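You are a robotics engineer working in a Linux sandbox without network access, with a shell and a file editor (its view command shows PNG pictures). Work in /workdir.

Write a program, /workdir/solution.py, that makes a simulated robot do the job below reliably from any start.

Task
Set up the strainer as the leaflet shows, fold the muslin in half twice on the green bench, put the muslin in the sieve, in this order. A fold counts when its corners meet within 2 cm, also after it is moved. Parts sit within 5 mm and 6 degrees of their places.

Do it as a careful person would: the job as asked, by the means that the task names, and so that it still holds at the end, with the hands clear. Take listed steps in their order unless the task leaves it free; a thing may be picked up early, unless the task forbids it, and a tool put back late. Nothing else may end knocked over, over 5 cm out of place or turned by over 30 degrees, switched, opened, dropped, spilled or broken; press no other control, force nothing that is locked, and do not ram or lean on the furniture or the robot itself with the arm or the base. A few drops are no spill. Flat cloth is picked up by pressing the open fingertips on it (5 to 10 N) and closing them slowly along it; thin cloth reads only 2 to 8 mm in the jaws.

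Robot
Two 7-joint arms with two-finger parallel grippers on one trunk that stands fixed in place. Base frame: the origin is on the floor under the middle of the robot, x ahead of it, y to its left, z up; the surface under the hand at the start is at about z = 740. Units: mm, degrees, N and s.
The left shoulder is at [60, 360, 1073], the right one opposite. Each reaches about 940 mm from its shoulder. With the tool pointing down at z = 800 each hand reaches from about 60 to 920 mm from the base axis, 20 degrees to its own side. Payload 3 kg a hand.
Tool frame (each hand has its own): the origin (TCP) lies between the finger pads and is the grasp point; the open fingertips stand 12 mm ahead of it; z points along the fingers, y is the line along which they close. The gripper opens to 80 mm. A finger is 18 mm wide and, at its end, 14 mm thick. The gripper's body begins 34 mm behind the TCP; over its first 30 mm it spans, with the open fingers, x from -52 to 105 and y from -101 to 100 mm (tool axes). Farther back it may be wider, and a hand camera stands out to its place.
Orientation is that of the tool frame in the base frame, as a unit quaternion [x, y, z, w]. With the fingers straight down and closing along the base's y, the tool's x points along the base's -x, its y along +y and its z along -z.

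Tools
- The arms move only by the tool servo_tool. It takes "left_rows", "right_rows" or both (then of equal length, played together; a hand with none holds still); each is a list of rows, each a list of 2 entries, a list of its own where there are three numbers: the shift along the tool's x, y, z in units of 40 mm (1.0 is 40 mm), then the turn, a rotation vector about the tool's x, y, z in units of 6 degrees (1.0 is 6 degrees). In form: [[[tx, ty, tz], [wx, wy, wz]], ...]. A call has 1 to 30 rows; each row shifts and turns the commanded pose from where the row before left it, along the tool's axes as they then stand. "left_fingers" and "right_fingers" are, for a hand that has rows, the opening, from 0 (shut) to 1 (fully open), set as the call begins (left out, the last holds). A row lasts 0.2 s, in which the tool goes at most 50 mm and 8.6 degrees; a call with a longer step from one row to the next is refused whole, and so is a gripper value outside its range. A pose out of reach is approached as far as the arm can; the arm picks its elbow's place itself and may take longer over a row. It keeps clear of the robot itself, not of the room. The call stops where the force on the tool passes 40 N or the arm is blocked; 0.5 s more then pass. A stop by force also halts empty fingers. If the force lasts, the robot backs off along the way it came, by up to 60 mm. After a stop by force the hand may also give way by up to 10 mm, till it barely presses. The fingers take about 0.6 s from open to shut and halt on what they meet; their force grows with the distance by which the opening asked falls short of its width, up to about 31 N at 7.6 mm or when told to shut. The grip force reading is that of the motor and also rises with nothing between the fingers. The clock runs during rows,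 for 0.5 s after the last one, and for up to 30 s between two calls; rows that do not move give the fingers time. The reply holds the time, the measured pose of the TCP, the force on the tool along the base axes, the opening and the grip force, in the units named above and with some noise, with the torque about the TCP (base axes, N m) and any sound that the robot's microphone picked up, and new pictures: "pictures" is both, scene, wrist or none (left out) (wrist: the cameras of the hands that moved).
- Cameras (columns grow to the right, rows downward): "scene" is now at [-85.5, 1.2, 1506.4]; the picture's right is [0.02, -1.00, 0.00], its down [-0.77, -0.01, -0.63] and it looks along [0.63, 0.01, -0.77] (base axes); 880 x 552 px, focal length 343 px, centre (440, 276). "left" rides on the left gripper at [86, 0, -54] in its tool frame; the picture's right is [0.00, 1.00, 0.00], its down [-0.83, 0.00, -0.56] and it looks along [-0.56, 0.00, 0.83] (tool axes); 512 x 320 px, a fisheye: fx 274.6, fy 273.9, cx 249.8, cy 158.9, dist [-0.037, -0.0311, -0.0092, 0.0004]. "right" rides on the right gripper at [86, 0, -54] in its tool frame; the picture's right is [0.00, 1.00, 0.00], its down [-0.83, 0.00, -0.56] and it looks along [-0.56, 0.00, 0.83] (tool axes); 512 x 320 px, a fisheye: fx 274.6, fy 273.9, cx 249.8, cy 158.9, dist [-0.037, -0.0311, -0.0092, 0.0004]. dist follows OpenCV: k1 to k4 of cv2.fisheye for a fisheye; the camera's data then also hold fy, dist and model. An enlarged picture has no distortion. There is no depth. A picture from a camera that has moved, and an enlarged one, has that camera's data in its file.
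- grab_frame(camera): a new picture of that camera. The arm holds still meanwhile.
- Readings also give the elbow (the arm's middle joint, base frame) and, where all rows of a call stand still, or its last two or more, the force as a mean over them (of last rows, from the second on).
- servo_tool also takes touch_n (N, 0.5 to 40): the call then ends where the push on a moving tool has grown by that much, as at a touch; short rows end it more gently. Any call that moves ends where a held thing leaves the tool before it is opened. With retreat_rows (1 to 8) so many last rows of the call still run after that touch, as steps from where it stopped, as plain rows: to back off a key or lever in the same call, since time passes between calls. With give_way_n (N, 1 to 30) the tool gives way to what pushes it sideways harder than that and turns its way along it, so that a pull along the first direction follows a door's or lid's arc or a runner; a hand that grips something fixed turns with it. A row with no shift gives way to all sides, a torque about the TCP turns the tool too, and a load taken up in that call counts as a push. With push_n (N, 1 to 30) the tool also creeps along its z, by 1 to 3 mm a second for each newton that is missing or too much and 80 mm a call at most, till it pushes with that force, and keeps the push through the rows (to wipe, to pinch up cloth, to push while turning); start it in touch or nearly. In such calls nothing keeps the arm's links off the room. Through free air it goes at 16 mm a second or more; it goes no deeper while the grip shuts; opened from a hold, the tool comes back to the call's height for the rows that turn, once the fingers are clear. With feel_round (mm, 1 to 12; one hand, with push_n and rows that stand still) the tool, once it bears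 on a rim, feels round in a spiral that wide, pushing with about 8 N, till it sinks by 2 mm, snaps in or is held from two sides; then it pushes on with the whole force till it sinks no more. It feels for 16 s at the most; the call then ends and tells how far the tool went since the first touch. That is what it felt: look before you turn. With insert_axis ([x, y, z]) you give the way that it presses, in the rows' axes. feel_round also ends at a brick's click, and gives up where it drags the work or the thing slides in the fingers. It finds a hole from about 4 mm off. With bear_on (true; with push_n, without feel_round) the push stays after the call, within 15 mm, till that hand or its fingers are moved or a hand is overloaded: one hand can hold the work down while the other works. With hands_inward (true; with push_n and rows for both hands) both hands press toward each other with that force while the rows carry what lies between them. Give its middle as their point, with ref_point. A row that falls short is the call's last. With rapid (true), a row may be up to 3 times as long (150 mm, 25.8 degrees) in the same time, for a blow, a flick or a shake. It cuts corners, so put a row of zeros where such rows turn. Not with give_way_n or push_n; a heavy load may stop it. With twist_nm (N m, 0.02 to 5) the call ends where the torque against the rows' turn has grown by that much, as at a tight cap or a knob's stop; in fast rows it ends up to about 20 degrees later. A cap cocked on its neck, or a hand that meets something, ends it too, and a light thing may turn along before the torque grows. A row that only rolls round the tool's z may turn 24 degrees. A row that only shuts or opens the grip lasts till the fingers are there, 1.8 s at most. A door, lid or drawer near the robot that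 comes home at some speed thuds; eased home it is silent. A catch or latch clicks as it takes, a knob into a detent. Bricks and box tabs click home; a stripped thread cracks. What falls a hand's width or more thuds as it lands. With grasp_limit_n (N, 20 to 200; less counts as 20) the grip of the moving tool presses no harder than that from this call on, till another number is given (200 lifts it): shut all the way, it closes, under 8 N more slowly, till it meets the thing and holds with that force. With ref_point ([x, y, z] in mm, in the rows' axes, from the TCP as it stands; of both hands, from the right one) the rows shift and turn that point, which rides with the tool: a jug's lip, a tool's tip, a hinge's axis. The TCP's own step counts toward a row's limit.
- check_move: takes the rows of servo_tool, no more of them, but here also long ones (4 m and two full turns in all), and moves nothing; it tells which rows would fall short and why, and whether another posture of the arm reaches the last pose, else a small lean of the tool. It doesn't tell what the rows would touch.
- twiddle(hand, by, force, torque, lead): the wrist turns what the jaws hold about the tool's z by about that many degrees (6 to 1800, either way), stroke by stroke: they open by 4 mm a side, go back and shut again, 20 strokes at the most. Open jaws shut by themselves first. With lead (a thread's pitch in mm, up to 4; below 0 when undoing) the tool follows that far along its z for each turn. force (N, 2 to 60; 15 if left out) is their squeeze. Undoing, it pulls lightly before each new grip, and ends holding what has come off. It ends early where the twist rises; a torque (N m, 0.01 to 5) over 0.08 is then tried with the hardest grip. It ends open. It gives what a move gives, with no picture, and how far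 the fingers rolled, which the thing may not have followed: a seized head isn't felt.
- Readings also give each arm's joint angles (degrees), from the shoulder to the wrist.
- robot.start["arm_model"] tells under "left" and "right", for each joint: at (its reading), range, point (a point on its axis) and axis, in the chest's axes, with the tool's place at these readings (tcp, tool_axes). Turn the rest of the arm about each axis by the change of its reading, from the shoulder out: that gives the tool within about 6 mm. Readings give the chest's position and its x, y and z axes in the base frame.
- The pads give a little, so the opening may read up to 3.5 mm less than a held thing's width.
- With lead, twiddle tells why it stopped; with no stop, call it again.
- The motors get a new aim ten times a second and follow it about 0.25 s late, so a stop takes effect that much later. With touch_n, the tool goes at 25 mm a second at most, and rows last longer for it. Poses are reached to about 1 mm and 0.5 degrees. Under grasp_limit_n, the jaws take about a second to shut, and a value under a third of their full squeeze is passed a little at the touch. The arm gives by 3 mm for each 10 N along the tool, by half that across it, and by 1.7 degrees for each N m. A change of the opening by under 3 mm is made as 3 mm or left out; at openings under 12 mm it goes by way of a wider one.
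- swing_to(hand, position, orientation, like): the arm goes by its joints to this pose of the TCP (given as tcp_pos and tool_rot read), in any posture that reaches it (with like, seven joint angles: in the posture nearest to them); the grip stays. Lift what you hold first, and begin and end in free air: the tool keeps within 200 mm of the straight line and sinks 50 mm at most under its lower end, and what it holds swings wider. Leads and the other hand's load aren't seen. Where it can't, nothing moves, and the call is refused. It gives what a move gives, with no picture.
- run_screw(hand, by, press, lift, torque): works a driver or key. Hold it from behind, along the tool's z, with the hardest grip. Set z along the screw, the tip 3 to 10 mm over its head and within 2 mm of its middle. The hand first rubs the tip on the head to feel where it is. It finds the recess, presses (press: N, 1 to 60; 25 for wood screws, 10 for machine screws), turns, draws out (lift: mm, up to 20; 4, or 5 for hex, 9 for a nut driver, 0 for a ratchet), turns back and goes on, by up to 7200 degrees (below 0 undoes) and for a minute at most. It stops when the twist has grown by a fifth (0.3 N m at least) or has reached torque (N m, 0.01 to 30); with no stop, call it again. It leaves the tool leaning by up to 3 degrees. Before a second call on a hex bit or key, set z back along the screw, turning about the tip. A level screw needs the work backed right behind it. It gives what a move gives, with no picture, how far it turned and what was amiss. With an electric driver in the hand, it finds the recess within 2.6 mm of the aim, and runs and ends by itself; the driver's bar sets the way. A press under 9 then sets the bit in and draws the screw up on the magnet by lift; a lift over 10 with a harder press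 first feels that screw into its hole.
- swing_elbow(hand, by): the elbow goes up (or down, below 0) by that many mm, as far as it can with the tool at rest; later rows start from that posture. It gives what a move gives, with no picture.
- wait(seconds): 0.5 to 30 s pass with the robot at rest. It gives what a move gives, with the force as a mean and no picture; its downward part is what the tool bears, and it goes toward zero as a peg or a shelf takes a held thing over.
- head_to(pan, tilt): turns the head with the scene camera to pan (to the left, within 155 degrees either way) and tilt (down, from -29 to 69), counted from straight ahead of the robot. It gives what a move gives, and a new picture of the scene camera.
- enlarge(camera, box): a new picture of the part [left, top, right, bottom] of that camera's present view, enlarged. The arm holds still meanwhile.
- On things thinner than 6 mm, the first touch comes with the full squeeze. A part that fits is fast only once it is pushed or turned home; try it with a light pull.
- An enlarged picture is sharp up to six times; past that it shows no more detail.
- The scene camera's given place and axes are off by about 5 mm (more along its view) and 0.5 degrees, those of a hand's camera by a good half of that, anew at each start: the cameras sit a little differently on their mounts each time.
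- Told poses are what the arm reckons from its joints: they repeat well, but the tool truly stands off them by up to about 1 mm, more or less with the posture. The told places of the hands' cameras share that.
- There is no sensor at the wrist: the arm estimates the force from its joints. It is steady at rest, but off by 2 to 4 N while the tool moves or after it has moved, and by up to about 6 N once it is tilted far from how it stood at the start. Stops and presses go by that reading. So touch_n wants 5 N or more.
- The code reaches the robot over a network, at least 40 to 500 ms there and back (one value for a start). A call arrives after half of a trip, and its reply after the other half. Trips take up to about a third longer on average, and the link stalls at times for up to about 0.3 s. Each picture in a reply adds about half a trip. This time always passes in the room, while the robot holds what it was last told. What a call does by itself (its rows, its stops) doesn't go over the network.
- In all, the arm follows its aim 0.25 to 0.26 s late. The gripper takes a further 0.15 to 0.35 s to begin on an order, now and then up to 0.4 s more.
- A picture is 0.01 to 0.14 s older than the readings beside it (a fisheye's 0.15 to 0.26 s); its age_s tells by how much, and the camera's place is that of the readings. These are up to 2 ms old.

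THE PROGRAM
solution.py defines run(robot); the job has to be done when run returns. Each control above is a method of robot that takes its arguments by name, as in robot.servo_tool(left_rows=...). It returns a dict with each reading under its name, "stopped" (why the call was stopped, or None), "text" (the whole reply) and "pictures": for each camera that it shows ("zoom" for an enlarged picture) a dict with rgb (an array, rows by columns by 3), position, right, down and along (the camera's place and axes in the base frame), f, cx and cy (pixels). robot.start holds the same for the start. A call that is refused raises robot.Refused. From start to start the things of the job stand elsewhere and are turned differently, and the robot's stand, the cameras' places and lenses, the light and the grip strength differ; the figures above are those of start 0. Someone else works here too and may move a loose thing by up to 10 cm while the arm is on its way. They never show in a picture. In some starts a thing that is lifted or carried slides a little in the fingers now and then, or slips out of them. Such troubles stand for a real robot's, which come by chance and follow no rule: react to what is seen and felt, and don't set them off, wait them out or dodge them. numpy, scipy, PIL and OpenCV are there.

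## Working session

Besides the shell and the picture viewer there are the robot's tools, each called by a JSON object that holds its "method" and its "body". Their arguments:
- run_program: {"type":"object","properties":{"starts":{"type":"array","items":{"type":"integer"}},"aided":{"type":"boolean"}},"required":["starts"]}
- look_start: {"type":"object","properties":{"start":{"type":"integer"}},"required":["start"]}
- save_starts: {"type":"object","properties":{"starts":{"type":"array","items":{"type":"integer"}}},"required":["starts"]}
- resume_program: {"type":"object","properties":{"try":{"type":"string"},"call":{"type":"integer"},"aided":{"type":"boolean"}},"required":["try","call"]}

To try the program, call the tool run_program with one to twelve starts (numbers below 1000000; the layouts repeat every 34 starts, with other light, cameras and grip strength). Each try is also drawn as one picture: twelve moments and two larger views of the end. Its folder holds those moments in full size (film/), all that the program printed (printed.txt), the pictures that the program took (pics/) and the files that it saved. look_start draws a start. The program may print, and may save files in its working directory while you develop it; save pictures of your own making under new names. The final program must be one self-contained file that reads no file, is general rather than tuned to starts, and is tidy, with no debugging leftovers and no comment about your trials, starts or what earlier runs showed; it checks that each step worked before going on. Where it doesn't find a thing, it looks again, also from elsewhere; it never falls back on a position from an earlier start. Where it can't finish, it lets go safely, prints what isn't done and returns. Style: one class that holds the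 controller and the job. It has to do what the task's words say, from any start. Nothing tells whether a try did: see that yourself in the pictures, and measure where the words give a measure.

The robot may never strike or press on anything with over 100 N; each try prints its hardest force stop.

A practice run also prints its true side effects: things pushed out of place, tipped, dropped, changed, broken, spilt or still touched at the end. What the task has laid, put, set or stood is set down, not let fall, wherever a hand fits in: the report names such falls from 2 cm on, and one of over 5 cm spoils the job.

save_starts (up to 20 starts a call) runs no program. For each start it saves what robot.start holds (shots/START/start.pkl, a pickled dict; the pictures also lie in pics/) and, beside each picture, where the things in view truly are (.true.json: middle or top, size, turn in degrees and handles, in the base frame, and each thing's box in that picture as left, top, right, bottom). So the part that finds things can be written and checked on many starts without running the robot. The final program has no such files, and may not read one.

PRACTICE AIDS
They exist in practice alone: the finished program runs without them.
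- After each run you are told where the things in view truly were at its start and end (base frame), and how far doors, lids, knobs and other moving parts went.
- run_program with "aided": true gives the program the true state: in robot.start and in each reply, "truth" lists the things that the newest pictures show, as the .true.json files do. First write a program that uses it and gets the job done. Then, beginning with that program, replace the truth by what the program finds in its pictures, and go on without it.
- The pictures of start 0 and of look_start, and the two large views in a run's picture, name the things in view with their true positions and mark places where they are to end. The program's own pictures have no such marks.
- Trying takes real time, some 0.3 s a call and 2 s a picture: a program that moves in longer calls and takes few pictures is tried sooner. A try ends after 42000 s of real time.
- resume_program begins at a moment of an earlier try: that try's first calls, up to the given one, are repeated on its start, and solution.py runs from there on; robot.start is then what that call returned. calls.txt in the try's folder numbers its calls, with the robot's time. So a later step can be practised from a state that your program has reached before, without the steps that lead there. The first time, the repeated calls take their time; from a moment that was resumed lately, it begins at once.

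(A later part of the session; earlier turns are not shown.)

```bash
cd /workdir && ls src dev && wc -l src/* && cat src/10_head.py src/15_cloth_vision.py
```

```text
dev:
b.sh
base.py
col.py
e1.py
e10.py
e11.py
e12.py
e13.py
e14.py
e15.py
e16.py
e17.py
e18.py
e2.py
e3.py
e4.py
e5.py
e6.py
e7.py
e8.py
e9.py
embed.py
kin.py
lg.sh
list.py
mk.sh
mont.py
off.py
r1.py
r2.py
r3.py
sheet.py
st.py
t1.py
t2.py
t3.py
t4.py
t5.py
t6.py
t7.py
t8.py
wrap.py

src:
10_head.py
15_cloth_vision.py
20_room.py
30_strainer.py
90_job.py
  366 src/10_head.py
   11 src/15_cloth_vision.py
  397 src/20_room.py
  238 src/30_strainer.py
   29 src/90_job.py
 1041 total
"""Set up the strainer, fold the muslin in half twice and lay it in the sieve.

Lengths are in mm and angles in degrees; poses are 4 x 4 matrices in the base frame.
"""
from itertools import islice, product

import cv2
import numpy as np
from scipy import ndimage
from scipy.spatial.transform import Rotation

HANDS = ("left", "right")
SIDE = {"left": 1, "right": -1}
BENCH = 740.0
UP = np.array([0.0, 0.0, 1.0])
TIP = 12.0                       # from the TCP to the fingertips
STILL = [[0, 0, 0], [0, 0, 0]]

# Colours, and their tints (log R/G, log B/G) counted from the tint of the bench.
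GREEN, CREAM, WOOD, OTHER, UNSEEN = range(5)
TINTS = np.float32([[0, 0], [0.30, 0.06], [0.27, 0.2], [0.47, -0.17], [-0.3, 0.5]])
TINT_COLOURS = np.uint8([GREEN, CREAM, CREAM, WOOD, OTHER])

NOTCHES = (-75.0, 0.0, 75.0)
RIM = 75.0                       # height of the tub
BAR = 18.0                       # width and height of a bearer's bar
BLOCK = 38.0                     # height of its end blocks
BEVEL = 0.35                     # wooden edges are rounded
NOTCH_FLOOR = 65.0
SIEVE_WALL = 113.5               # from the sieve's middle to the middle of a wall
MESH = 4.0                       # from the sieve's foot to its mesh


# ---------------------------------------------------------------- geometry

def unit(vector):
    vector = np.asarray(vector, float)
    return vector / np.maximum(np.linalg.norm(vector, axis=-1, keepdims=True), 1e-9)


def heading(angle):
    return np.array([np.cos(np.radians(angle)), np.sin(np.radians(angle)), 0.0])


def bearing(vector):
    return np.degrees(np.arctan2(vector[1], vector[0]))


def wrap(angle, period=360):
    return (angle + period / 2) % period - period / 2


def level(point, z=BENCH):
    return np.array([point[0], point[1], z], float)


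def span(a, b):
    """Distance between two points as seen from above."""
    return float(np.hypot(a[0] - b[0], a[1] - b[1]))


def turn(vector):
    return Rotation.from_rotvec(vector, degrees=True).as_matrix()


def turn_vector(matrix):
    return Rotation.from_matrix(matrix[:3, :3]).as_rotvec(degrees=True)


def frame(position, axes=np.eye(3)):
    pose = np.eye(4)
    pose[:3, :3], pose[:3, 3] = axes, position
    return pose


def shifted(pose, by):
    return frame(pose[:3, 3] + by, pose[:3, :3])


def at_height(pose, z):
    return frame(level(pose[:3, 3], z), pose[:3, :3])


def place(pose, points):
    return np.asarray(points, float) @ pose[:3, :3].T + pose[:3, 3]


def relative(base, pose):
    return np.linalg.inv(base) @ pose


def between(a, b, share):
    axes = a[:3, :3] @ turn(turn_vector(relative(a, b)) * share)
    return frame(a[:3, 3] + (b[:3, 3] - a[:3, 3]) * share, axes)


def rows_through(poses):
    return [[(change[:3, 3] / 40).tolist(), (turn_vector(change) / 6).tolist()]
            for change in map(relative, poses, poses[1:])]


def tool_pose(position, yaw=0.0, lean=(0, 0, 0)):
    """Fingers down, camera behind the heading yaw, wrist tipped toward lean by its length."""
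    return frame(position, turn(np.cross(UP, lean)) @ turn(UP * yaw) @ np.diag([-1.0, 1, -1]))


def tool_yaw(pose):
    return bearing(np.cross(pose[:3, 1], UP) - pose[:3, 0])


def shoulder(hand):
    return np.array([60.0, 360.0 * SIDE[hand], 1073.0])


def first_hits(origin, rays, boxes):
    """Distance along each ray to each box, infinite where it misses."""
    with np.errstate(divide="ignore", invalid="ignore"):
        ends = (boxes - origin) / rays[:, None, None]
    enter, leave = ends.min(2).max(2), ends.max(2).min(2)
    return np.where((enter < leave) & (enter > 0), enter, np.inf)


# ---------------------------------------------------------------- shapes of the parts

def corners_of(boxes):
    """Boxes given as (x0, x1, y0, y1, z0, z1), as pairs of a low and a high corner."""
    return np.sort(np.reshape(np.array(boxes, float), (-1, 3, 2))).transpose(0, 2, 1)


def solid(colour, boxes, lining=()):
    """A union of boxes with points along its convex edges; a pale lining only hides things."""
    tones = np.array([colour] * len(boxes) + [CREAM] * len(lining))
    boxes = corners_of(boxes)
    edges = []
    for box, axis, i, j in product(boxes, range(3), (0, 1), (0, 1)):
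        u, v = (axis + 1) % 3, (axis + 2) % 3
        count = int(np.ptp(box[:, axis]) / 7) + 3
        for share in (np.arange(count) + 0.5) / count:
            point = box[0] + share * (box[1] - box[0])
            point[u], point[v] = box[i, u], box[j, v]
            edges.append((point, np.eye(3)[u] * (2 * i - 1), np.eye(3)[v] * (2 * j - 1)))
    edges = np.array(edges)
    for a, b in ((1, 1), (1, -1), (-1, 1)):
        probe = (edges[:, 0] + 0.2 * (a * edges[:, 1] + b * edges[:, 2]))[:, None]
        edges = edges[~((probe >= boxes[:, 0]) & (probe <= boxes[:, 1])).all(2).any(1)]
    if colour == WOOD:
        edges[:, 0] -= BEVEL * (edges[:, 1] + edges[:, 2])
    return {"colour": colour, "boxes": np.vstack([boxes, corners_of(lining)]), "tones": tones,
            "edges": edges}


def tub_shape(half=120.0, wall=4.0, notch=20.0):
    cuts = [-half] + [y + s * notch / 2 for y in NOTCHES for s in (-1, 1)] + [half]
    boxes = [(-half, half, -half, half, 0, wall)]
    for s in (-1, 1):
        across = (s * (half - wall), s * half)
        boxes += [(-half, half, *across, 0, RIM), (*across, -half, half, 0, NOTCH_FLOOR)]
        boxes += [(*across, a, b, NOTCH_FLOOR, RIM) for a, b in zip(cuts[::2], cuts[1::2])]
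    return solid(CREAM, boxes)


def bearer_shape(half=139.5):
    bar = (-BAR / 2, BAR / 2)
    blocks = [(s * (half - BAR), s * half, *bar, -BLOCK / 2, BLOCK / 2) for s in (-1, 1)]
    return solid(WOOD, [(BAR - half, half - BAR, *bar, *bar)] + blocks)


def sieve_shape(half=118.0, wall=9.0, height=36.0):
    boxes = []
    for s in (-1, 1):
        across = (s * (half - wall), s * half)
        boxes += [(-half, half, *across, 0, height), (*across, -half, half, 0, height)]
    return solid(WOOD, boxes, [(wall - half, half - wall, wall - half, half - wall, 0, MESH)])


def hand_shape(opening):
    """What the fingers hide from their own camera."""
    boxes = []
    for s in (-1, 1):
        boxes += [(-12, 12, s * (opening / 2 - 1), s * (opening / 2 + 22), -40, TIP + 3),
                  (-18, 18, s * (opening / 2 + 5), s * (opening / 2 + 60), -60, -5)]
    return {"boxes": corners_of(boxes), "tones": np.full(len(boxes), OTHER)}


# The origin lies in the middle of the foot; that of a bearer in the middle of its bar.
TUB, BEARER, SIEVE = tub_shape(), bearer_shape(), sieve_shape()

# How far a pose may be off (shift, turn): resting flat, free, in the jaws, on a camera's mount.
FLAT = np.array([30, 30, 0.05, 0.01, 0.01, 10.0])
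FREE = np.array([30, 30, 15, 6, 6, 10.0])
HELD = np.array([20, 0.7, 8, 1.5, 6, 0.4])
MOUNT = {"scene": np.array([5, 5, 9, 0.5, 0.5, 0.5]),
         "left": np.array([3, 3, 5, 0.3, 0.3, 0.3]),
         "right": np.array([3, 3, 5, 0.3, 0.3, 0.3])}


def part(shape, pose, freedom=FLAT):
    return {"shape": shape, "pose": pose, "freedom": freedom, "match": 0.0}


# ---------------------------------------------------------------- pictures

def camera_pose(view):
    return view["told"] @ frame(view["mount"][:3], turn(view["mount"][3:]))


def project(view, points):
    """Pixel columns and rows of base-frame points; -1 for those out of sight."""
    x, y, z = np.moveaxis(place(np.linalg.inv(camera_pose(view)), points), -1, 0)
    radius = np.hypot(x, y) + 1e-9
    angle = np.arctan2(radius, z)
    if view.get("dist") is None:
        scale, seen = 1 / np.maximum(z, 1e-3), z > 0
    else:
        scale = angle * np.polyval([*view["dist"][::-1], 1], angle ** 2) / radius
        seen = angle < 0.95
    return (np.where(seen, view["cx"] + view["f"] * scale * x, -1),
            np.where(seen, view["cy"] + view.get("fy", view["f"]) * scale * y, -1))


def colours_at(view, points):
    column, row = project(view, points)
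    return ndimage.map_coordinates(view["colours"], [row, column], order=0, cval=UNSEEN)


def rgb_at(view, points):
    column, row = project(view, points)
    return cv2.remap(view["smooth"], np.float32(column), np.float32(row), cv2.INTER_LINEAR)


def ground_grid(low, high, cell, z=BENCH):
    """Points of a level rectangle: the first index runs along x, the second along y."""
    x, y = np.mgrid[low[0]:high[0]:cell, low[1]:high[1]:cell]
    return np.dstack([x, y, np.full(x.shape, z)])


def cast(view, points, things):
    """Distance from the camera to the first of the things toward each point, and its colour."""
    eye = camera_pose(view)[:3, 3]
    rays = unit(points - eye)
    depth, colour = np.full(len(rays), np.inf), np.full(len(rays), GREEN)
    for thing in things:
        pose = thing["pose"]
        hits = first_hits(place(np.linalg.inv(pose), eye), rays @ pose[:3, :3],
                          thing["shape"]["boxes"])
        colour = np.where(hits.min(1) < depth, thing["shape"]["tones"][hits.argmin(1)], colour)
        depth = np.minimum(depth, hits.min(1))
    return depth, colour


def outline(view, thing, things):
    """Points where the thing should stand out from another colour, normals, size of a pixel."""
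    pose, shape = thing["pose"], thing["shape"]
    points = place(pose, shape["edges"][:, 0])
    a, b = (shape["edges"][:, i] @ pose[:3, :3].T for i in (1, 2))
    sight = points - camera_pose(view)[:3, 3]
    normals = unit(np.cross(np.cross(a, b), sight))
    normals *= np.sign((normals * (a + b)).sum(1))[:, None]
    keep = ((a * sight).sum(1) * (b * sight).sum(1) < 0) & (colours_at(view, points) != UNSEEN)
    points, normals, distance = points[keep], normals[keep], np.linalg.norm(sight[keep], axis=1)
    pixel = distance / view["f"]
    depth, behind = cast(view, points + (2.2 * pixel[:, None] + 0.7) * normals, things + view["hand"])
    keep = (depth > distance) & (behind != shape["colour"]) & (behind != OTHER)
    return points[keep], normals[keep], pixel[keep]


def filled(view, thing, others):
    """The share of the thing's visible surface that shows its colour."""
    edges = thing["shape"]["edges"]
    points = place(thing["pose"], edges[:, 0] - 4 * (edges[:, 1] + edges[:, 2]))
    in_front = cast(view, points, others)[0] > np.linalg.norm(points - camera_pose(view)[:3, 3], axis=1)
    colours = colours_at(view, points)[in_front]
    return ((colours == thing["shape"]["colour"]).sum() + 5) / ((colours != UNSEEN).sum() + 5)


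def find_edges(view, colour, points, normals, reach):
    """How far along each normal the colour ends, and where it does end within the reach."""
    steps = np.linspace(-1.25, 1.25, 41)
    probes = points[:, None] + normals[:, None] * (reach[:, None] * steps)[..., None]
    colours = colours_at(view, probes)
    inside = (colours == colour) * 1.0 - ((colours != colour) & (colours != UNSEEN))
    total = np.cumsum(inside, 1)
    change = (2 * total[:, 4:-4] - total[:, :-8] - total[:, 8:]) / 8
    best = np.argmax(change - 0.2 * np.abs(steps[4:-4]), 1)
    slope = (np.diff(rgb_at(view, probes), axis=1) ** 2).sum(2) ** 1.5 + 1e-6
    slope *= np.abs(np.arange(40) - 4 - best[:, None]) <= 7
    offset = slope @ (steps[1:] + steps[:-1]) / 2 / slope.sum(1) * reach
    return offset, change.max(1) > 0.7


def leverage(pose, points, normals):
    """How far the points go along their normals as the pose shifts and turns in its own axes."""
    moments = np.radians(np.cross(points - pose[:3, 3], normals))
    return np.hstack([normals @ pose[:3, :3], moments @ pose[:3, :3]])


def fit(views, movers, others=(), reaches=(16, 10, 6, 3, 3), cameras=()):
    """Move the parts, and the cameras named, till their outlines agree with the views.

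    Each part's match becomes the share of its outline that was seen in place.
    """
    mounts = {view["camera"]: view["mount"] for view in views if view["camera"] in cameras}
    slack = np.concatenate([m["freedom"] for m in movers] + [MOUNT[name] for name in mounts])
    moved = np.concatenate([np.zeros(6 * len(movers)), *mounts.values()])
    for reach in reaches:
        rows, offsets, noises = [np.zeros((0, len(slack)))], [[]], [[]]
        for index, thing in enumerate(movers):
            matched = [np.zeros(4)]
            for view in views:
                points, normals, pixel = outline(view, thing, [*movers, *others])
                if not len(points):
                    continue
                offset, found = find_edges(view, thing["shape"]["colour"], points, normals,
                                           np.maximum(reach, 4 * pixel))
                matched.append(found & (np.abs(offset) < np.maximum(2, 1.5 * pixel)))
                row = np.zeros((len(points), len(slack) // 6, 6))
                row[:, index] = leverage(thing["pose"], points, normals)
                if view["camera"] in mounts:
                    column = len(movers) + list(mounts).index(view["camera"])
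                    row[:, column] = -leverage(camera_pose(view), points, normals)
                rows.append(row.reshape(len(points), -1)[found])
                offsets.append(offset[found])
                noises.append(np.hypot(0.2, 0.5 * pixel[found]))
            thing["match"] = np.concatenate(matched).mean()
        rows, offsets, noises = np.vstack(rows), np.concatenate(offsets), np.concatenate(noises)
        step = np.zeros(len(slack))
        for scale in (reach, reach / 2, reach / 4, reach / 6, reach / 6):
            misfit = (offsets - rows @ step) / np.maximum(scale, 1.5 * noises)
            weighted = rows.T / (1 + misfit ** 2) / (3 * noises) ** 2
            step = np.linalg.solve(weighted @ rows + np.diag(slack ** -2.0),
                                   weighted @ offsets - moved / slack ** 2)
        moved += step
        steps = step.reshape(-1, 6)
        for thing, change in zip(movers, steps):
            thing["pose"] = thing["pose"] @ frame(change[:3], turn(change[3:]))
        for mount, change in zip(mounts.values(), steps[len(movers):]):
            mount += change


def likely_poses(view, shape, z, area, known, count):
    """The level poses at height z at which the part's footprint is best filled by its colour."""
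    cell = 4.0
    grid = ground_grid(*area, cell, z)
    boxes = shape["boxes"][shape["tones"] == shape["colour"]]
    bottom, top = boxes[:, 0, 2].min(), BAR / 2 if shape is BEARER else boxes[:, 1, 2].max()
    mask = np.ones(grid.shape[:2], bool)
    for height in (bottom + 8, top - 4):
        mask &= colours_at(view, grid + UP * height) == shape["colour"]
        mask[mask] = cast(view, grid[mask] + UP * height, known)[1] != shape["colour"]
    patch = ground_grid((-200, -200), (201, 201), cell, 0)[..., None, :]
    yaws = np.arange(0, 180 if shape is BEARER else 90, 3)
    scores = []
    for yaw in yaws:
        local = (patch @ turn(UP * yaw))[..., :2]
        gap = np.maximum(boxes[:, 0, :2] - local, local - boxes[:, 1, :2]).max(-1).min(-1)
        core, band = gap <= 0, (gap > 8) & (gap < 22)
        scores.append(cv2.filter2D(np.float32(mask), -1, core / core.sum() - 0.7 * band / band.sum(),
                                   borderType=cv2.BORDER_CONSTANT))
    best, which = np.max(scores, 0), np.argmax(scores, 0)
    poses = []
    while len(poses) < count and best.max() > 0.3:
        spot = np.unravel_index(best.argmax(), best.shape)
        poses.append(frame(grid[spot], turn(UP * yaws[which[spot]])))
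        local = np.abs(place(np.linalg.inv(poses[-1]), grid)[..., :2])
        best[(local < 1.5 * boxes[:, 1, :2].max(0) + 8).all(2)] = 0
    return poses


def cloth_region(view, grid, allowed, seed):
    """The cells joined to the seed that have its tint; paper and plastic are bluer than muslin."""
    logs = np.log(cv2.GaussianBlur(rgb_at(view, grid), (0, 0), 0.8) + 4)
    blueness = logs[..., 2] - logs[..., 0]
    near = np.linalg.norm(grid - grid[seed], axis=2) < 50
    pale = allowed & (colours_at(view, grid) != GREEN)
    paper = ndimage.binary_opening(pale & (blueness > np.median(blueness[near & pale]) + 0.05), iterations=3)
    pieces, _ = ndimage.label(ndimage.binary_opening(pale & ~paper, iterations=2))
    return ndimage.binary_fill_holes((pieces == pieces[seed]) & (pieces > 0))
```

```bash
cd /workdir && cat src/20_room.py
```

```text
# ---------------------------------------------------------------- room for the hands

MAP_LOW, MAP_HIGH, MAP_CELL = (0, -1100), (1300, 1100), 4.0
TALL = BENCH + 270               # what is not recognised counts as high as the leaflet
REACH = 786.0                    # from the shoulder to the wrist, seen from above
WRIST_RANGE = 150.0
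PARKED = {hand: tool_pose([300, 640 * SIDE[hand], 1120], -20 * SIDE[hand]) for hand in HANDS}
PARKED_JOINTS = [-49, -33, 0, 144, 0, 69, -69]
ASIDE = {hand: tool_pose([380, 500 * SIDE[hand], 1030], -60 * SIDE[hand]) for hand in HANDS}


def lattice(xs, ys, zs, pitch=12):
    axes = [np.linspace(a, b, int(np.ceil(abs(b - a) / pitch)) + 1) for a, b in (xs, ys, zs)]
    return np.array(list(product(*axes)))


# The undersides of the gripper's body, its camera and the wrist, in the tool's frame.
BODY = np.vstack([lattice((-52, 52), (-101, 101), (-34, -34)),
                  lattice((52, 108), (-28, 28), (-34, -34)),
                  lattice((-85, 85), (-85, 85), (-140, -140), 24)])


def fingertips(opening):
    return np.vstack([lattice((-9, 9), (s * opening / 2, s * (opening / 2 + 14)), (TIP, TIP), 7)
                      for s in (-1, 1)])


def underside(shape):
    low, high = shape["boxes"][:, 0].min(0), shape["boxes"][:, 1].max(0)
    return lattice((low[0], high[0]), (low[1], high[1]), (low[2], low[2]))


def map_cells(points):
    cells = np.round((points[..., :2] - MAP_LOW) / MAP_CELL).astype(int)
    last = (np.subtract(MAP_HIGH, MAP_LOW) / MAP_CELL).astype(int) - 1
    return tuple(np.moveaxis(np.clip(cells, 0, last), -1, 0))


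def headroom(heights, points):
    """The least height of the points over what lies under them."""
    return (points[:, 2] - heights[map_cells(points)]).min()


def wrist_turn(hand, pose):
    """About how far the last joint stands from the middle of its range."""
    return wrap(tool_yaw(pose) - bearing(pose[:3, 3] - shoulder(hand)) + 45 * SIDE[hand])


def stretch_of(hand, pose):
    return span(place(pose, [0, 0, -200]), shoulder(hand))


def in_reach(hand, pose, reach=REACH):
    return 170 < stretch_of(hand, pose) <= reach and abs(wrist_turn(hand, pose)) < WRIST_RANGE


def leaned_in(hand, pose, most=25.0, reach=REACH - 25):
    """The pose with the wrist tipped toward the shoulder as far as the reach calls for."""
    lean = np.clip((stretch_of(hand, pose) - reach) / 3.3, 0, most)
    toward = unit(level(shoulder(hand) - pose[:3, 3], 0))
    return frame(pose[:3, 3], turn(np.cross(UP, toward) * lean) @ pose[:3, :3])


def sweep(hand, start, goal, bow=0, pace=150):
    """Poses from start to goal, turning the way that the wrist allows, bowed toward the robot."""
    azimuths = [bearing(pose[:3, 3] - shoulder(hand)) for pose in (start, goal)]
    yaw = wrist_turn(hand, goal) - wrist_turn(hand, start) + azimuths[1] - azimuths[0]
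    unturned = frame(goal[:3, 3], turn(-UP * yaw) @ goal[:3, :3])
    length = max(np.linalg.norm(goal[:3, 3] - start[:3, 3]) + 2 * abs(bow), 4.6 * abs(yaw))
    poses = []
    for share in np.linspace(0, 1, int(length / pace) + 2):
        pose = between(start, unturned, share)
        inward = min(bow * np.sin(np.pi * share), max(pose[0, 3] - 330, 0))
        poses.append(frame(pose[:3, 3] - [inward, 0, 0], turn(UP * yaw * share) @ pose[:3, :3]))
    return poses


def symmetries(shape):
    return [frame(0, turn(UP * yaw)) for yaw in range(0, 360, 180 if shape is BEARER else 90)]


def grips_of(shape):
    """Ways to grip a part, the best first: the tool in the part's frame as it comes and as it holds.

    Jaws that come rolled, to keep clear of something, turn the part square to them as they shut.
    Only grips marked exact are good for fitting the part.
    """
    if shape is BEARER:
        spots = [((-x, 0, 0), abs(x - 62) / 40, x in (62, 75)) for x in (62, 75, 30, 0, 100, -40, -80)]
        spots += [((x, 0, 14), 4, False) for x in (-130, 130)]
        rolls = [(0, 0), (0, 4), (12, 4), (-12, 4), (18, 4), (-18, 4), (24, 6), (-24, 6)]
    else:
        spots = [((0, y, 21), 0, True) for y in (SIEVE_WALL, -SIEVE_WALL)]
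        rolls = [(0, 0)]
    grips = []
    for (spot, cost, exact), (roll, rise) in product(spots, rolls):
        back = frame([0, 0, -rise])
        grips.append({"come": tool_pose(spot, 0, (0, roll, 0)) @ back, "hold": tool_pose(spot) @ back,
                      "cost": cost + abs(roll) / 8 + rise / 8, "exact": exact})
    return sorted(grips, key=lambda grip: grip["cost"])


for _shape, _name, _rest, _width in ((BEARER, "bearer", BENCH + BLOCK / 2, BAR), (SIEVE, "sieve", BENCH, 9.0)):
    _shape.update(name=_name, rest=_rest, width=_width, grips=grips_of(_shape), underside=underside(_shape))


class StrainerJob:
    """The controller of both arms and the job that it does with them."""

    def __init__(self, robot):
        self.robot = robot
        self.readings = dict(robot.start)
        self.mounts = {camera: np.zeros(6) for camera in MOUNT}
        self.bench_tints = {}
        self.overview = None
        self.area = None
        self.front = None
        self.tub = self.sieve = None
        self.bearers = []
        self.cloth_map = self.tall_map = None
        self.load = None
        self.done = []

    # ------------------------------------------------------------ moving

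    def pose(self, hand):
        axes = Rotation.from_quat(self.readings[hand + "_tool_rot"]).as_matrix()
        return frame(self.readings[hand + "_tcp_pos"], axes)

    def opening(self, hand):
        return self.readings[hand + "_opening"]

    def servo(self, **arguments):
        """One call of the arms. Tells whether it ended at a touch; any other stop is an error."""
        reply = self.robot.servo_tool(**arguments)
        self.readings.update(reply)
        touched = "touch_n" in arguments and "asked" in (reply["stopped"] or "")
        if reply["stopped"] and not touched:
            raise RuntimeError(reply["stopped"])
        return touched

    def move(self, paths, step=49, opening=None, settle=0, **options):
        """Lead the hands, in step, through their poses by at most step mm a row."""
        paths = {hand: [self.pose(hand), *np.reshape(path, (-1, 4, 4))]
                 for hand, path in paths.items()}
        rows = {hand: [] for hand in paths}
        for leg in range(1, max(map(len, paths.values()))):
            ends = {hand: (path + [path[-1]] * leg)[leg - 1:leg + 1] for hand, path in paths.items()}
            count = int(max(max(np.linalg.norm(b[:3, 3] - a[:3, 3]) / step,
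                                np.linalg.norm(turn_vector(relative(a, b))) / 8.4)
                            for a, b in ends.values())) + 1
            for hand, (a, b) in ends.items():
                rows[hand] += [between(a, b, (i + 1) / count) for i in range(count)]
        rows = {hand: rows_through([paths[hand][0], *poses] + poses[-1:] * settle)
                for hand, poses in rows.items()}
        for first in range(0, max(map(len, rows.values())), 30):
            arguments = {hand + "_rows": rows[hand][first:first + 30] for hand in rows}
            if opening is not None and first == 0:
                arguments.update({hand + "_fingers": opening / 80 for hand in rows})
            if self.servo(**arguments, **options):
                return True
        return False

    def set_fingers(self, hands, opening, rows=4, **options):
        for hand in hands:
            options.update({hand + "_rows": [STILL] * rows, hand + "_fingers": opening / 80})
        self.servo(**options)

    def shift(self, hands, by, **options):
        return self.move({hand: shifted(self.pose(hand), by) for hand in hands}, **options)

    def route(self, hand, goal, heights, load=(), margin=40):
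        """Poses that take a hand and the points of its load over everything, the lowest way."""
        points = np.vstack([BODY, fingertips(self.opening(hand)), np.reshape(load, (-1, 3))])
        routes = []
        for bow in (0, -70, 70, 140, 210) if len(load) else (0,):
            poses = sweep(hand, self.pose(hand), goal, bow, 32 if len(load) else 37)
            levels = [pose[2, 3] + max(margin - headroom(heights, place(pose, points)), 0)
                      for pose in poses]
            levels = ndimage.maximum_filter1d(levels, 3)
            apart = np.abs(np.arange(count) - np.arange(count)[:, None])
            levels = (levels - 30 * apart).max(1)
            routes.append((levels.max() + abs(bow) / 7, list(map(at_height, poses, levels))))
        return min(routes, key=lambda route: route[0])[1] + [goal]

    def travel(self, goals, **options):
        heights = self.heights(24)
        goals = {hand: goal for hand, goal in goals.items()
                 if not np.allclose(place(goal, BODY), place(self.pose(hand), BODY), atol=3)
                 or options}
        if goals:
            self.move({hand: self.route(hand, goal, heights) for hand, goal in goals.items()},
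                      **options)

    def can_follow(self, hand, poses):
        """Whether the arm could go through these poses from where it is."""
        poses = [self.pose(hand), *poses]
        path = poses[:1] + [pose for a, b in zip(poses, poses[1:]) for pose in sweep(hand, a, b, 0, 220)[1:]]
        return "every row" in self.robot.check_move(**{hand + "_rows": rows_through(path)[:30]})["text"]

    def park(self, hands=HANDS):
        """Take the arms, elbows included, out of the way and out of the head's view."""
        self.travel({hand: PARKED[hand] for hand in hands})
        for hand in hands:
            if np.abs(np.subtract(self.readings[hand + "_joint angles"], PARKED_JOINTS)).max() > 45:
                self.readings.update(self.robot.swing_to(
                    hand=hand, position=PARKED[hand][:3, 3].tolist(), like=PARKED_JOINTS,
                    orientation=Rotation.from_matrix(PARKED[hand][:3, :3]).as_quat().tolist()))

    def joint_places(self, hand):
        model = self.robot.start["arm_model"][hand]
        pose = frame(self.readings["chest position"], np.transpose(self.readings["chest axes"]))
        places = []
        for point, axis, zero, angle in zip(model["point"], model["axis"], model["at"],
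                                            self.readings[hand + "_joint angles"]):
            places.append(place(pose, point))
            pose = pose @ frame(point, turn(unit(axis) * (angle - zero))) @ frame(np.negative(point))
        return places

    # ------------------------------------------------------------ looking

    def arms_mask(self, view):
        """The pixels of the head's view that the arms may cover."""
        mask = np.zeros(view["colours"].shape, np.uint8)
        ball = unit(list(product((-1, 0, 1), repeat=3)))
        eye = camera_pose(view)
        for hand in HANDS:
            tool = self.pose(hand)
            joints = [level(shoulder(hand)), *self.joint_places(hand), place(tool, [0, 0, -240])]
            clouds = [np.vstack([a + 115 * ball, b + 115 * ball]) for a, b in zip(joints, joints[1:])]
            for cloud in clouds + [place(tool, np.vstack([BODY, fingertips(80)]))]:
                cloud = cloud[(cloud - eye[:3, 3]) @ eye[:3, 2] > 20]
                if len(cloud):
                    cv2.fillConvexPoly(mask, cv2.convexHull(np.int32(project(view, cloud)).T.copy()), 1)
        return mask > 0

    def view_of(self, camera, picture):
        """A picture with its camera's place and the colour of each pixel."""
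        smooth = cv2.GaussianBlur(np.float32(picture["rgb"]), (0, 0), 0.7)
        logs = np.log(smooth + 4)
        tint = logs[..., ::2] - logs[..., 1:2]
        green = (tint.sum(2) < -0.35) & (tint[..., 0] < -0.1) & (tint[..., 1] < -0.05)
        if green.mean() > 0.02:
            self.bench_tints[camera] = np.median(tint[green], 0)
        if camera not in self.bench_tints:
            raise RuntimeError("the green bench is not in view")
        tint -= self.bench_tints[camera]
        colours = TINT_COLOURS[((TINTS ** 2).sum(1) - 2 * tint @ TINTS.T).argmin(2)]
        colours[smooth.max(2) < 14] = UNSEEN
        axes = Rotation.from_matrix(np.transpose([picture[k] for k in ("right", "down", "along")]))
        view = dict(picture, camera=camera, mount=self.mounts[camera], hand=[], smooth=smooth,
                    told=frame(picture["position"], axes.as_matrix()), colours=colours)
        if camera in HANDS:
            view["hand"] = [part(hand_shape(self.opening(camera)), self.pose(camera))]
        else:
            colours[self.arms_mask(view) & (colours == CREAM)] = UNSEEN
        return view

    def look(self, camera):
        return self.view_of(camera, self.robot.grab_frame(camera=camera)["pictures"][camera])

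    def zoom(self, low, high):
        """The head's enlarged view of a rectangle of the bench and what stands on it."""
        corners = list(product(*zip(low[:2], high[:2]), (BENCH, BENCH + 90)))
        columns, rows = project(self.overview, corners)
        height, width = self.overview["colours"].shape
        box = np.clip([columns.min(), rows.min(), columns.max(), rows.max()], 0, [width, height] * 2)
        reply = self.robot.enlarge(camera="scene", box=box.astype(int).tolist())
        return self.view_of("scene", reply["pictures"]["zoom"])

    def zoom_on(self, point, radius):
        return self.zoom(point - radius, point + radius)

    def things(self, *without):
        return [thing for thing in (self.tub, self.sieve, *self.bearers)
                if thing is not None and not any(thing is other for other in without)]

    def heights(self, margin, *without, cloth=True):
        """A map of the top of everything, each thing widened by the margin."""
        heights = np.full(self.tall_map.shape, BENCH, np.float32)
        if cloth:
            heights[self.cloth_map] += 30
        heights[self.tall_map] = TALL
        for hand in HANDS:
            cv2.circle(heights, np.int32(map_cells(shoulder(hand))[::-1]), int(100 / MAP_CELL), TALL, -1)
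        for thing in self.things(*without):
            for box in thing["shape"]["boxes"]:
                corners = place(thing["pose"], list(product(*box.T)))
                layer = np.zeros_like(heights)
                cv2.fillConvexPoly(layer, cv2.convexHull(np.int32(map_cells(corners)[::-1]).T.copy()),
                                   corners[:, 2].max())
                heights = np.maximum(heights, layer)
        size = 2 * round(margin / MAP_CELL) + 1
        return cv2.dilate(heights, cv2.getStructuringElement(cv2.MORPH_ELLIPSE, (size, size)))

    def find_bench(self):
        self.move({hand: [at_height(self.pose(hand), 1120), PARKED[hand]] for hand in HANDS})
        self.overview = self.look("scene")
        grid = ground_grid(MAP_LOW, MAP_HIGH, MAP_CELL)
        green = ndimage.binary_opening(colours_at(self.overview, grid) == GREEN, iterations=4)
        pieces, _ = ndimage.label(green)
        points = grid[green & (np.bincount(pieces.ravel())[pieces] > 0.15 * green.sum())]
        if not len(points):
            raise RuntimeError("the green bench is not in view")
        self.area = np.percentile(points[:, :2], [0.5, 99.5], axis=0)

    def search(self, view, shape, z, count, known):
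        """Up to count parts of this shape that rest at height z and are not known yet."""
        found = [part(shape, pose) for pose in likely_poses(view, shape, z, self.area, known, count + 2)]
        for thing in found:
            fit([view], [thing], known)
        found.sort(key=lambda thing: -thing["match"])
        return [thing for thing in found[:count] if thing["match"] > 0.55]

    def face_notches(self, views):
        """Of the tub's two pairs of walls, settle on the one that shows the notches."""
        options = [part(TUB, self.tub["pose"] @ frame(0, turn(UP * yaw))) for yaw in (0, 90)]
        for option in options:
            fit(views, [option], reaches=(3, 3))
        self.tub.update(max(options, key=lambda option: option["match"]))

    def track(self, view, thing):
        """Tells whether a part is still about where it was; keeps the finer pose if it has not moved."""
        before, marks = thing["pose"], thing["shape"]["edges"][:, 0]
        fit([view], [thing], self.things(thing), reaches=(8, 4, 3))
        if thing["match"] < 0.55 or np.abs(place(before, marks) - place(thing["pose"], marks)).max() < 3:
            thing["pose"] = before
        return thing["match"] >= 0.55

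    def still_there(self, view, thing):
        if thing.get("seat") is None:
            return self.track(view, thing)
        thing["pose"] = self.tub["pose"] @ thing["seat"]
        return filled(view, thing, self.things(thing)) > 0.7

    def survey(self):
        """Find everything anew, with the arms out of the head's view."""
        if self.tall_map is not None:
            self.park()
        view = self.zoom(*self.area)
        if self.tub is None or not self.track(view, self.tub):
            found = self.search(view, TUB, BENCH, 1, [])
            if not found:
                raise RuntimeError("the tub is not to be seen")
            former, self.tub = self.tub, found[0]
            self.face_notches([view])
            if former and former["pose"][:3, 0] @ self.tub["pose"][:3, 0] < 0:
                self.tub["pose"] = self.tub["pose"] @ frame(0, turn(UP * 180))
        if self.sieve and not self.still_there(view, self.sieve):
            self.sieve = None
        self.bearers = [bearer for bearer in self.bearers if self.still_there(view, bearer)]
        if self.sieve is None:
            self.sieve = next(iter(self.search(view, SIEVE, SIEVE["rest"], 1, self.things())), None)
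        if len(self.bearers) < len(NOTCHES):
            self.bearers += self.search(view, BEARER, BEARER["rest"], len(NOTCHES) - len(self.bearers),
                                        self.things())
        self.map_the_rest(view)
        return view

    def map_the_rest(self, view):
        """Split what covers the bench besides the parts into the muslin and things to keep off."""
        grid = ground_grid(MAP_LOW, MAP_HIGH, MAP_CELL)
        colours = colours_at(view, grid)
        rest = ((grid[..., :2] > self.area[0] + 10) & (grid[..., :2] < self.area[1] - 10)).all(2)
        rest &= (colours != GREEN) & (colours != UNSEEN)
        rest[rest] = np.isinf(cast(view, grid[rest], self.things())[0])
        rest = ndimage.binary_opening(rest, iterations=3)
        pale = rest & (colours == CREAM)
        depth = ndimage.distance_transform_edt(pale) * MAP_CELL
        self.cloth_map = np.zeros_like(rest)
        if depth.max() > 55:
            seed = tuple(np.argwhere(depth > 55)[0])
            self.cloth_map = cloth_region(view, grid, rest, seed)
        if (grid[self.cloth_map, 0] > self.area[1, 0] - 30).any():
            self.cloth_map[:] = False
        self.tall_map = ndimage.binary_opening(rest & ~self.cloth_map, iterations=7)

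    def look_down(self, hand, thing, turned, height=210):
        """The pose from which a hand's camera has a part in the middle of its view."""
        middle = place(thing["pose"], UP * thing["shape"]["boxes"][:, 1, 2].max())
        yaw = bearing(middle - shoulder(hand)) - 45 * SIDE[hand] + turned
        return leaned_in(hand, tool_pose(middle - 70 * heading(yaw) + UP * height, yaw))

    def calibrate(self, view):
        """Learn how the cameras sit on their mounts from views of the same parts from all round."""
        views = [view]
        subjects = sorted((self.sieve, self.tub), key=lambda thing: -thing["pose"][1, 3])
        for turned in (-100, 0, 100):
            self.travel({hand: self.look_down(hand, thing, -turned * SIDE[hand])
                         for hand, thing in zip(HANDS, subjects)}, settle=2)
            views += [self.look(hand) for hand in HANDS]
        fit(views, self.things(), reaches=(30, 30, 20, 12), cameras=["scene"])
        self.face_notches(views)
        fit(views, self.things(), reaches=(10, 6, 4, 3, 3), cameras=MOUNT)
        self.map_the_rest(view)
```

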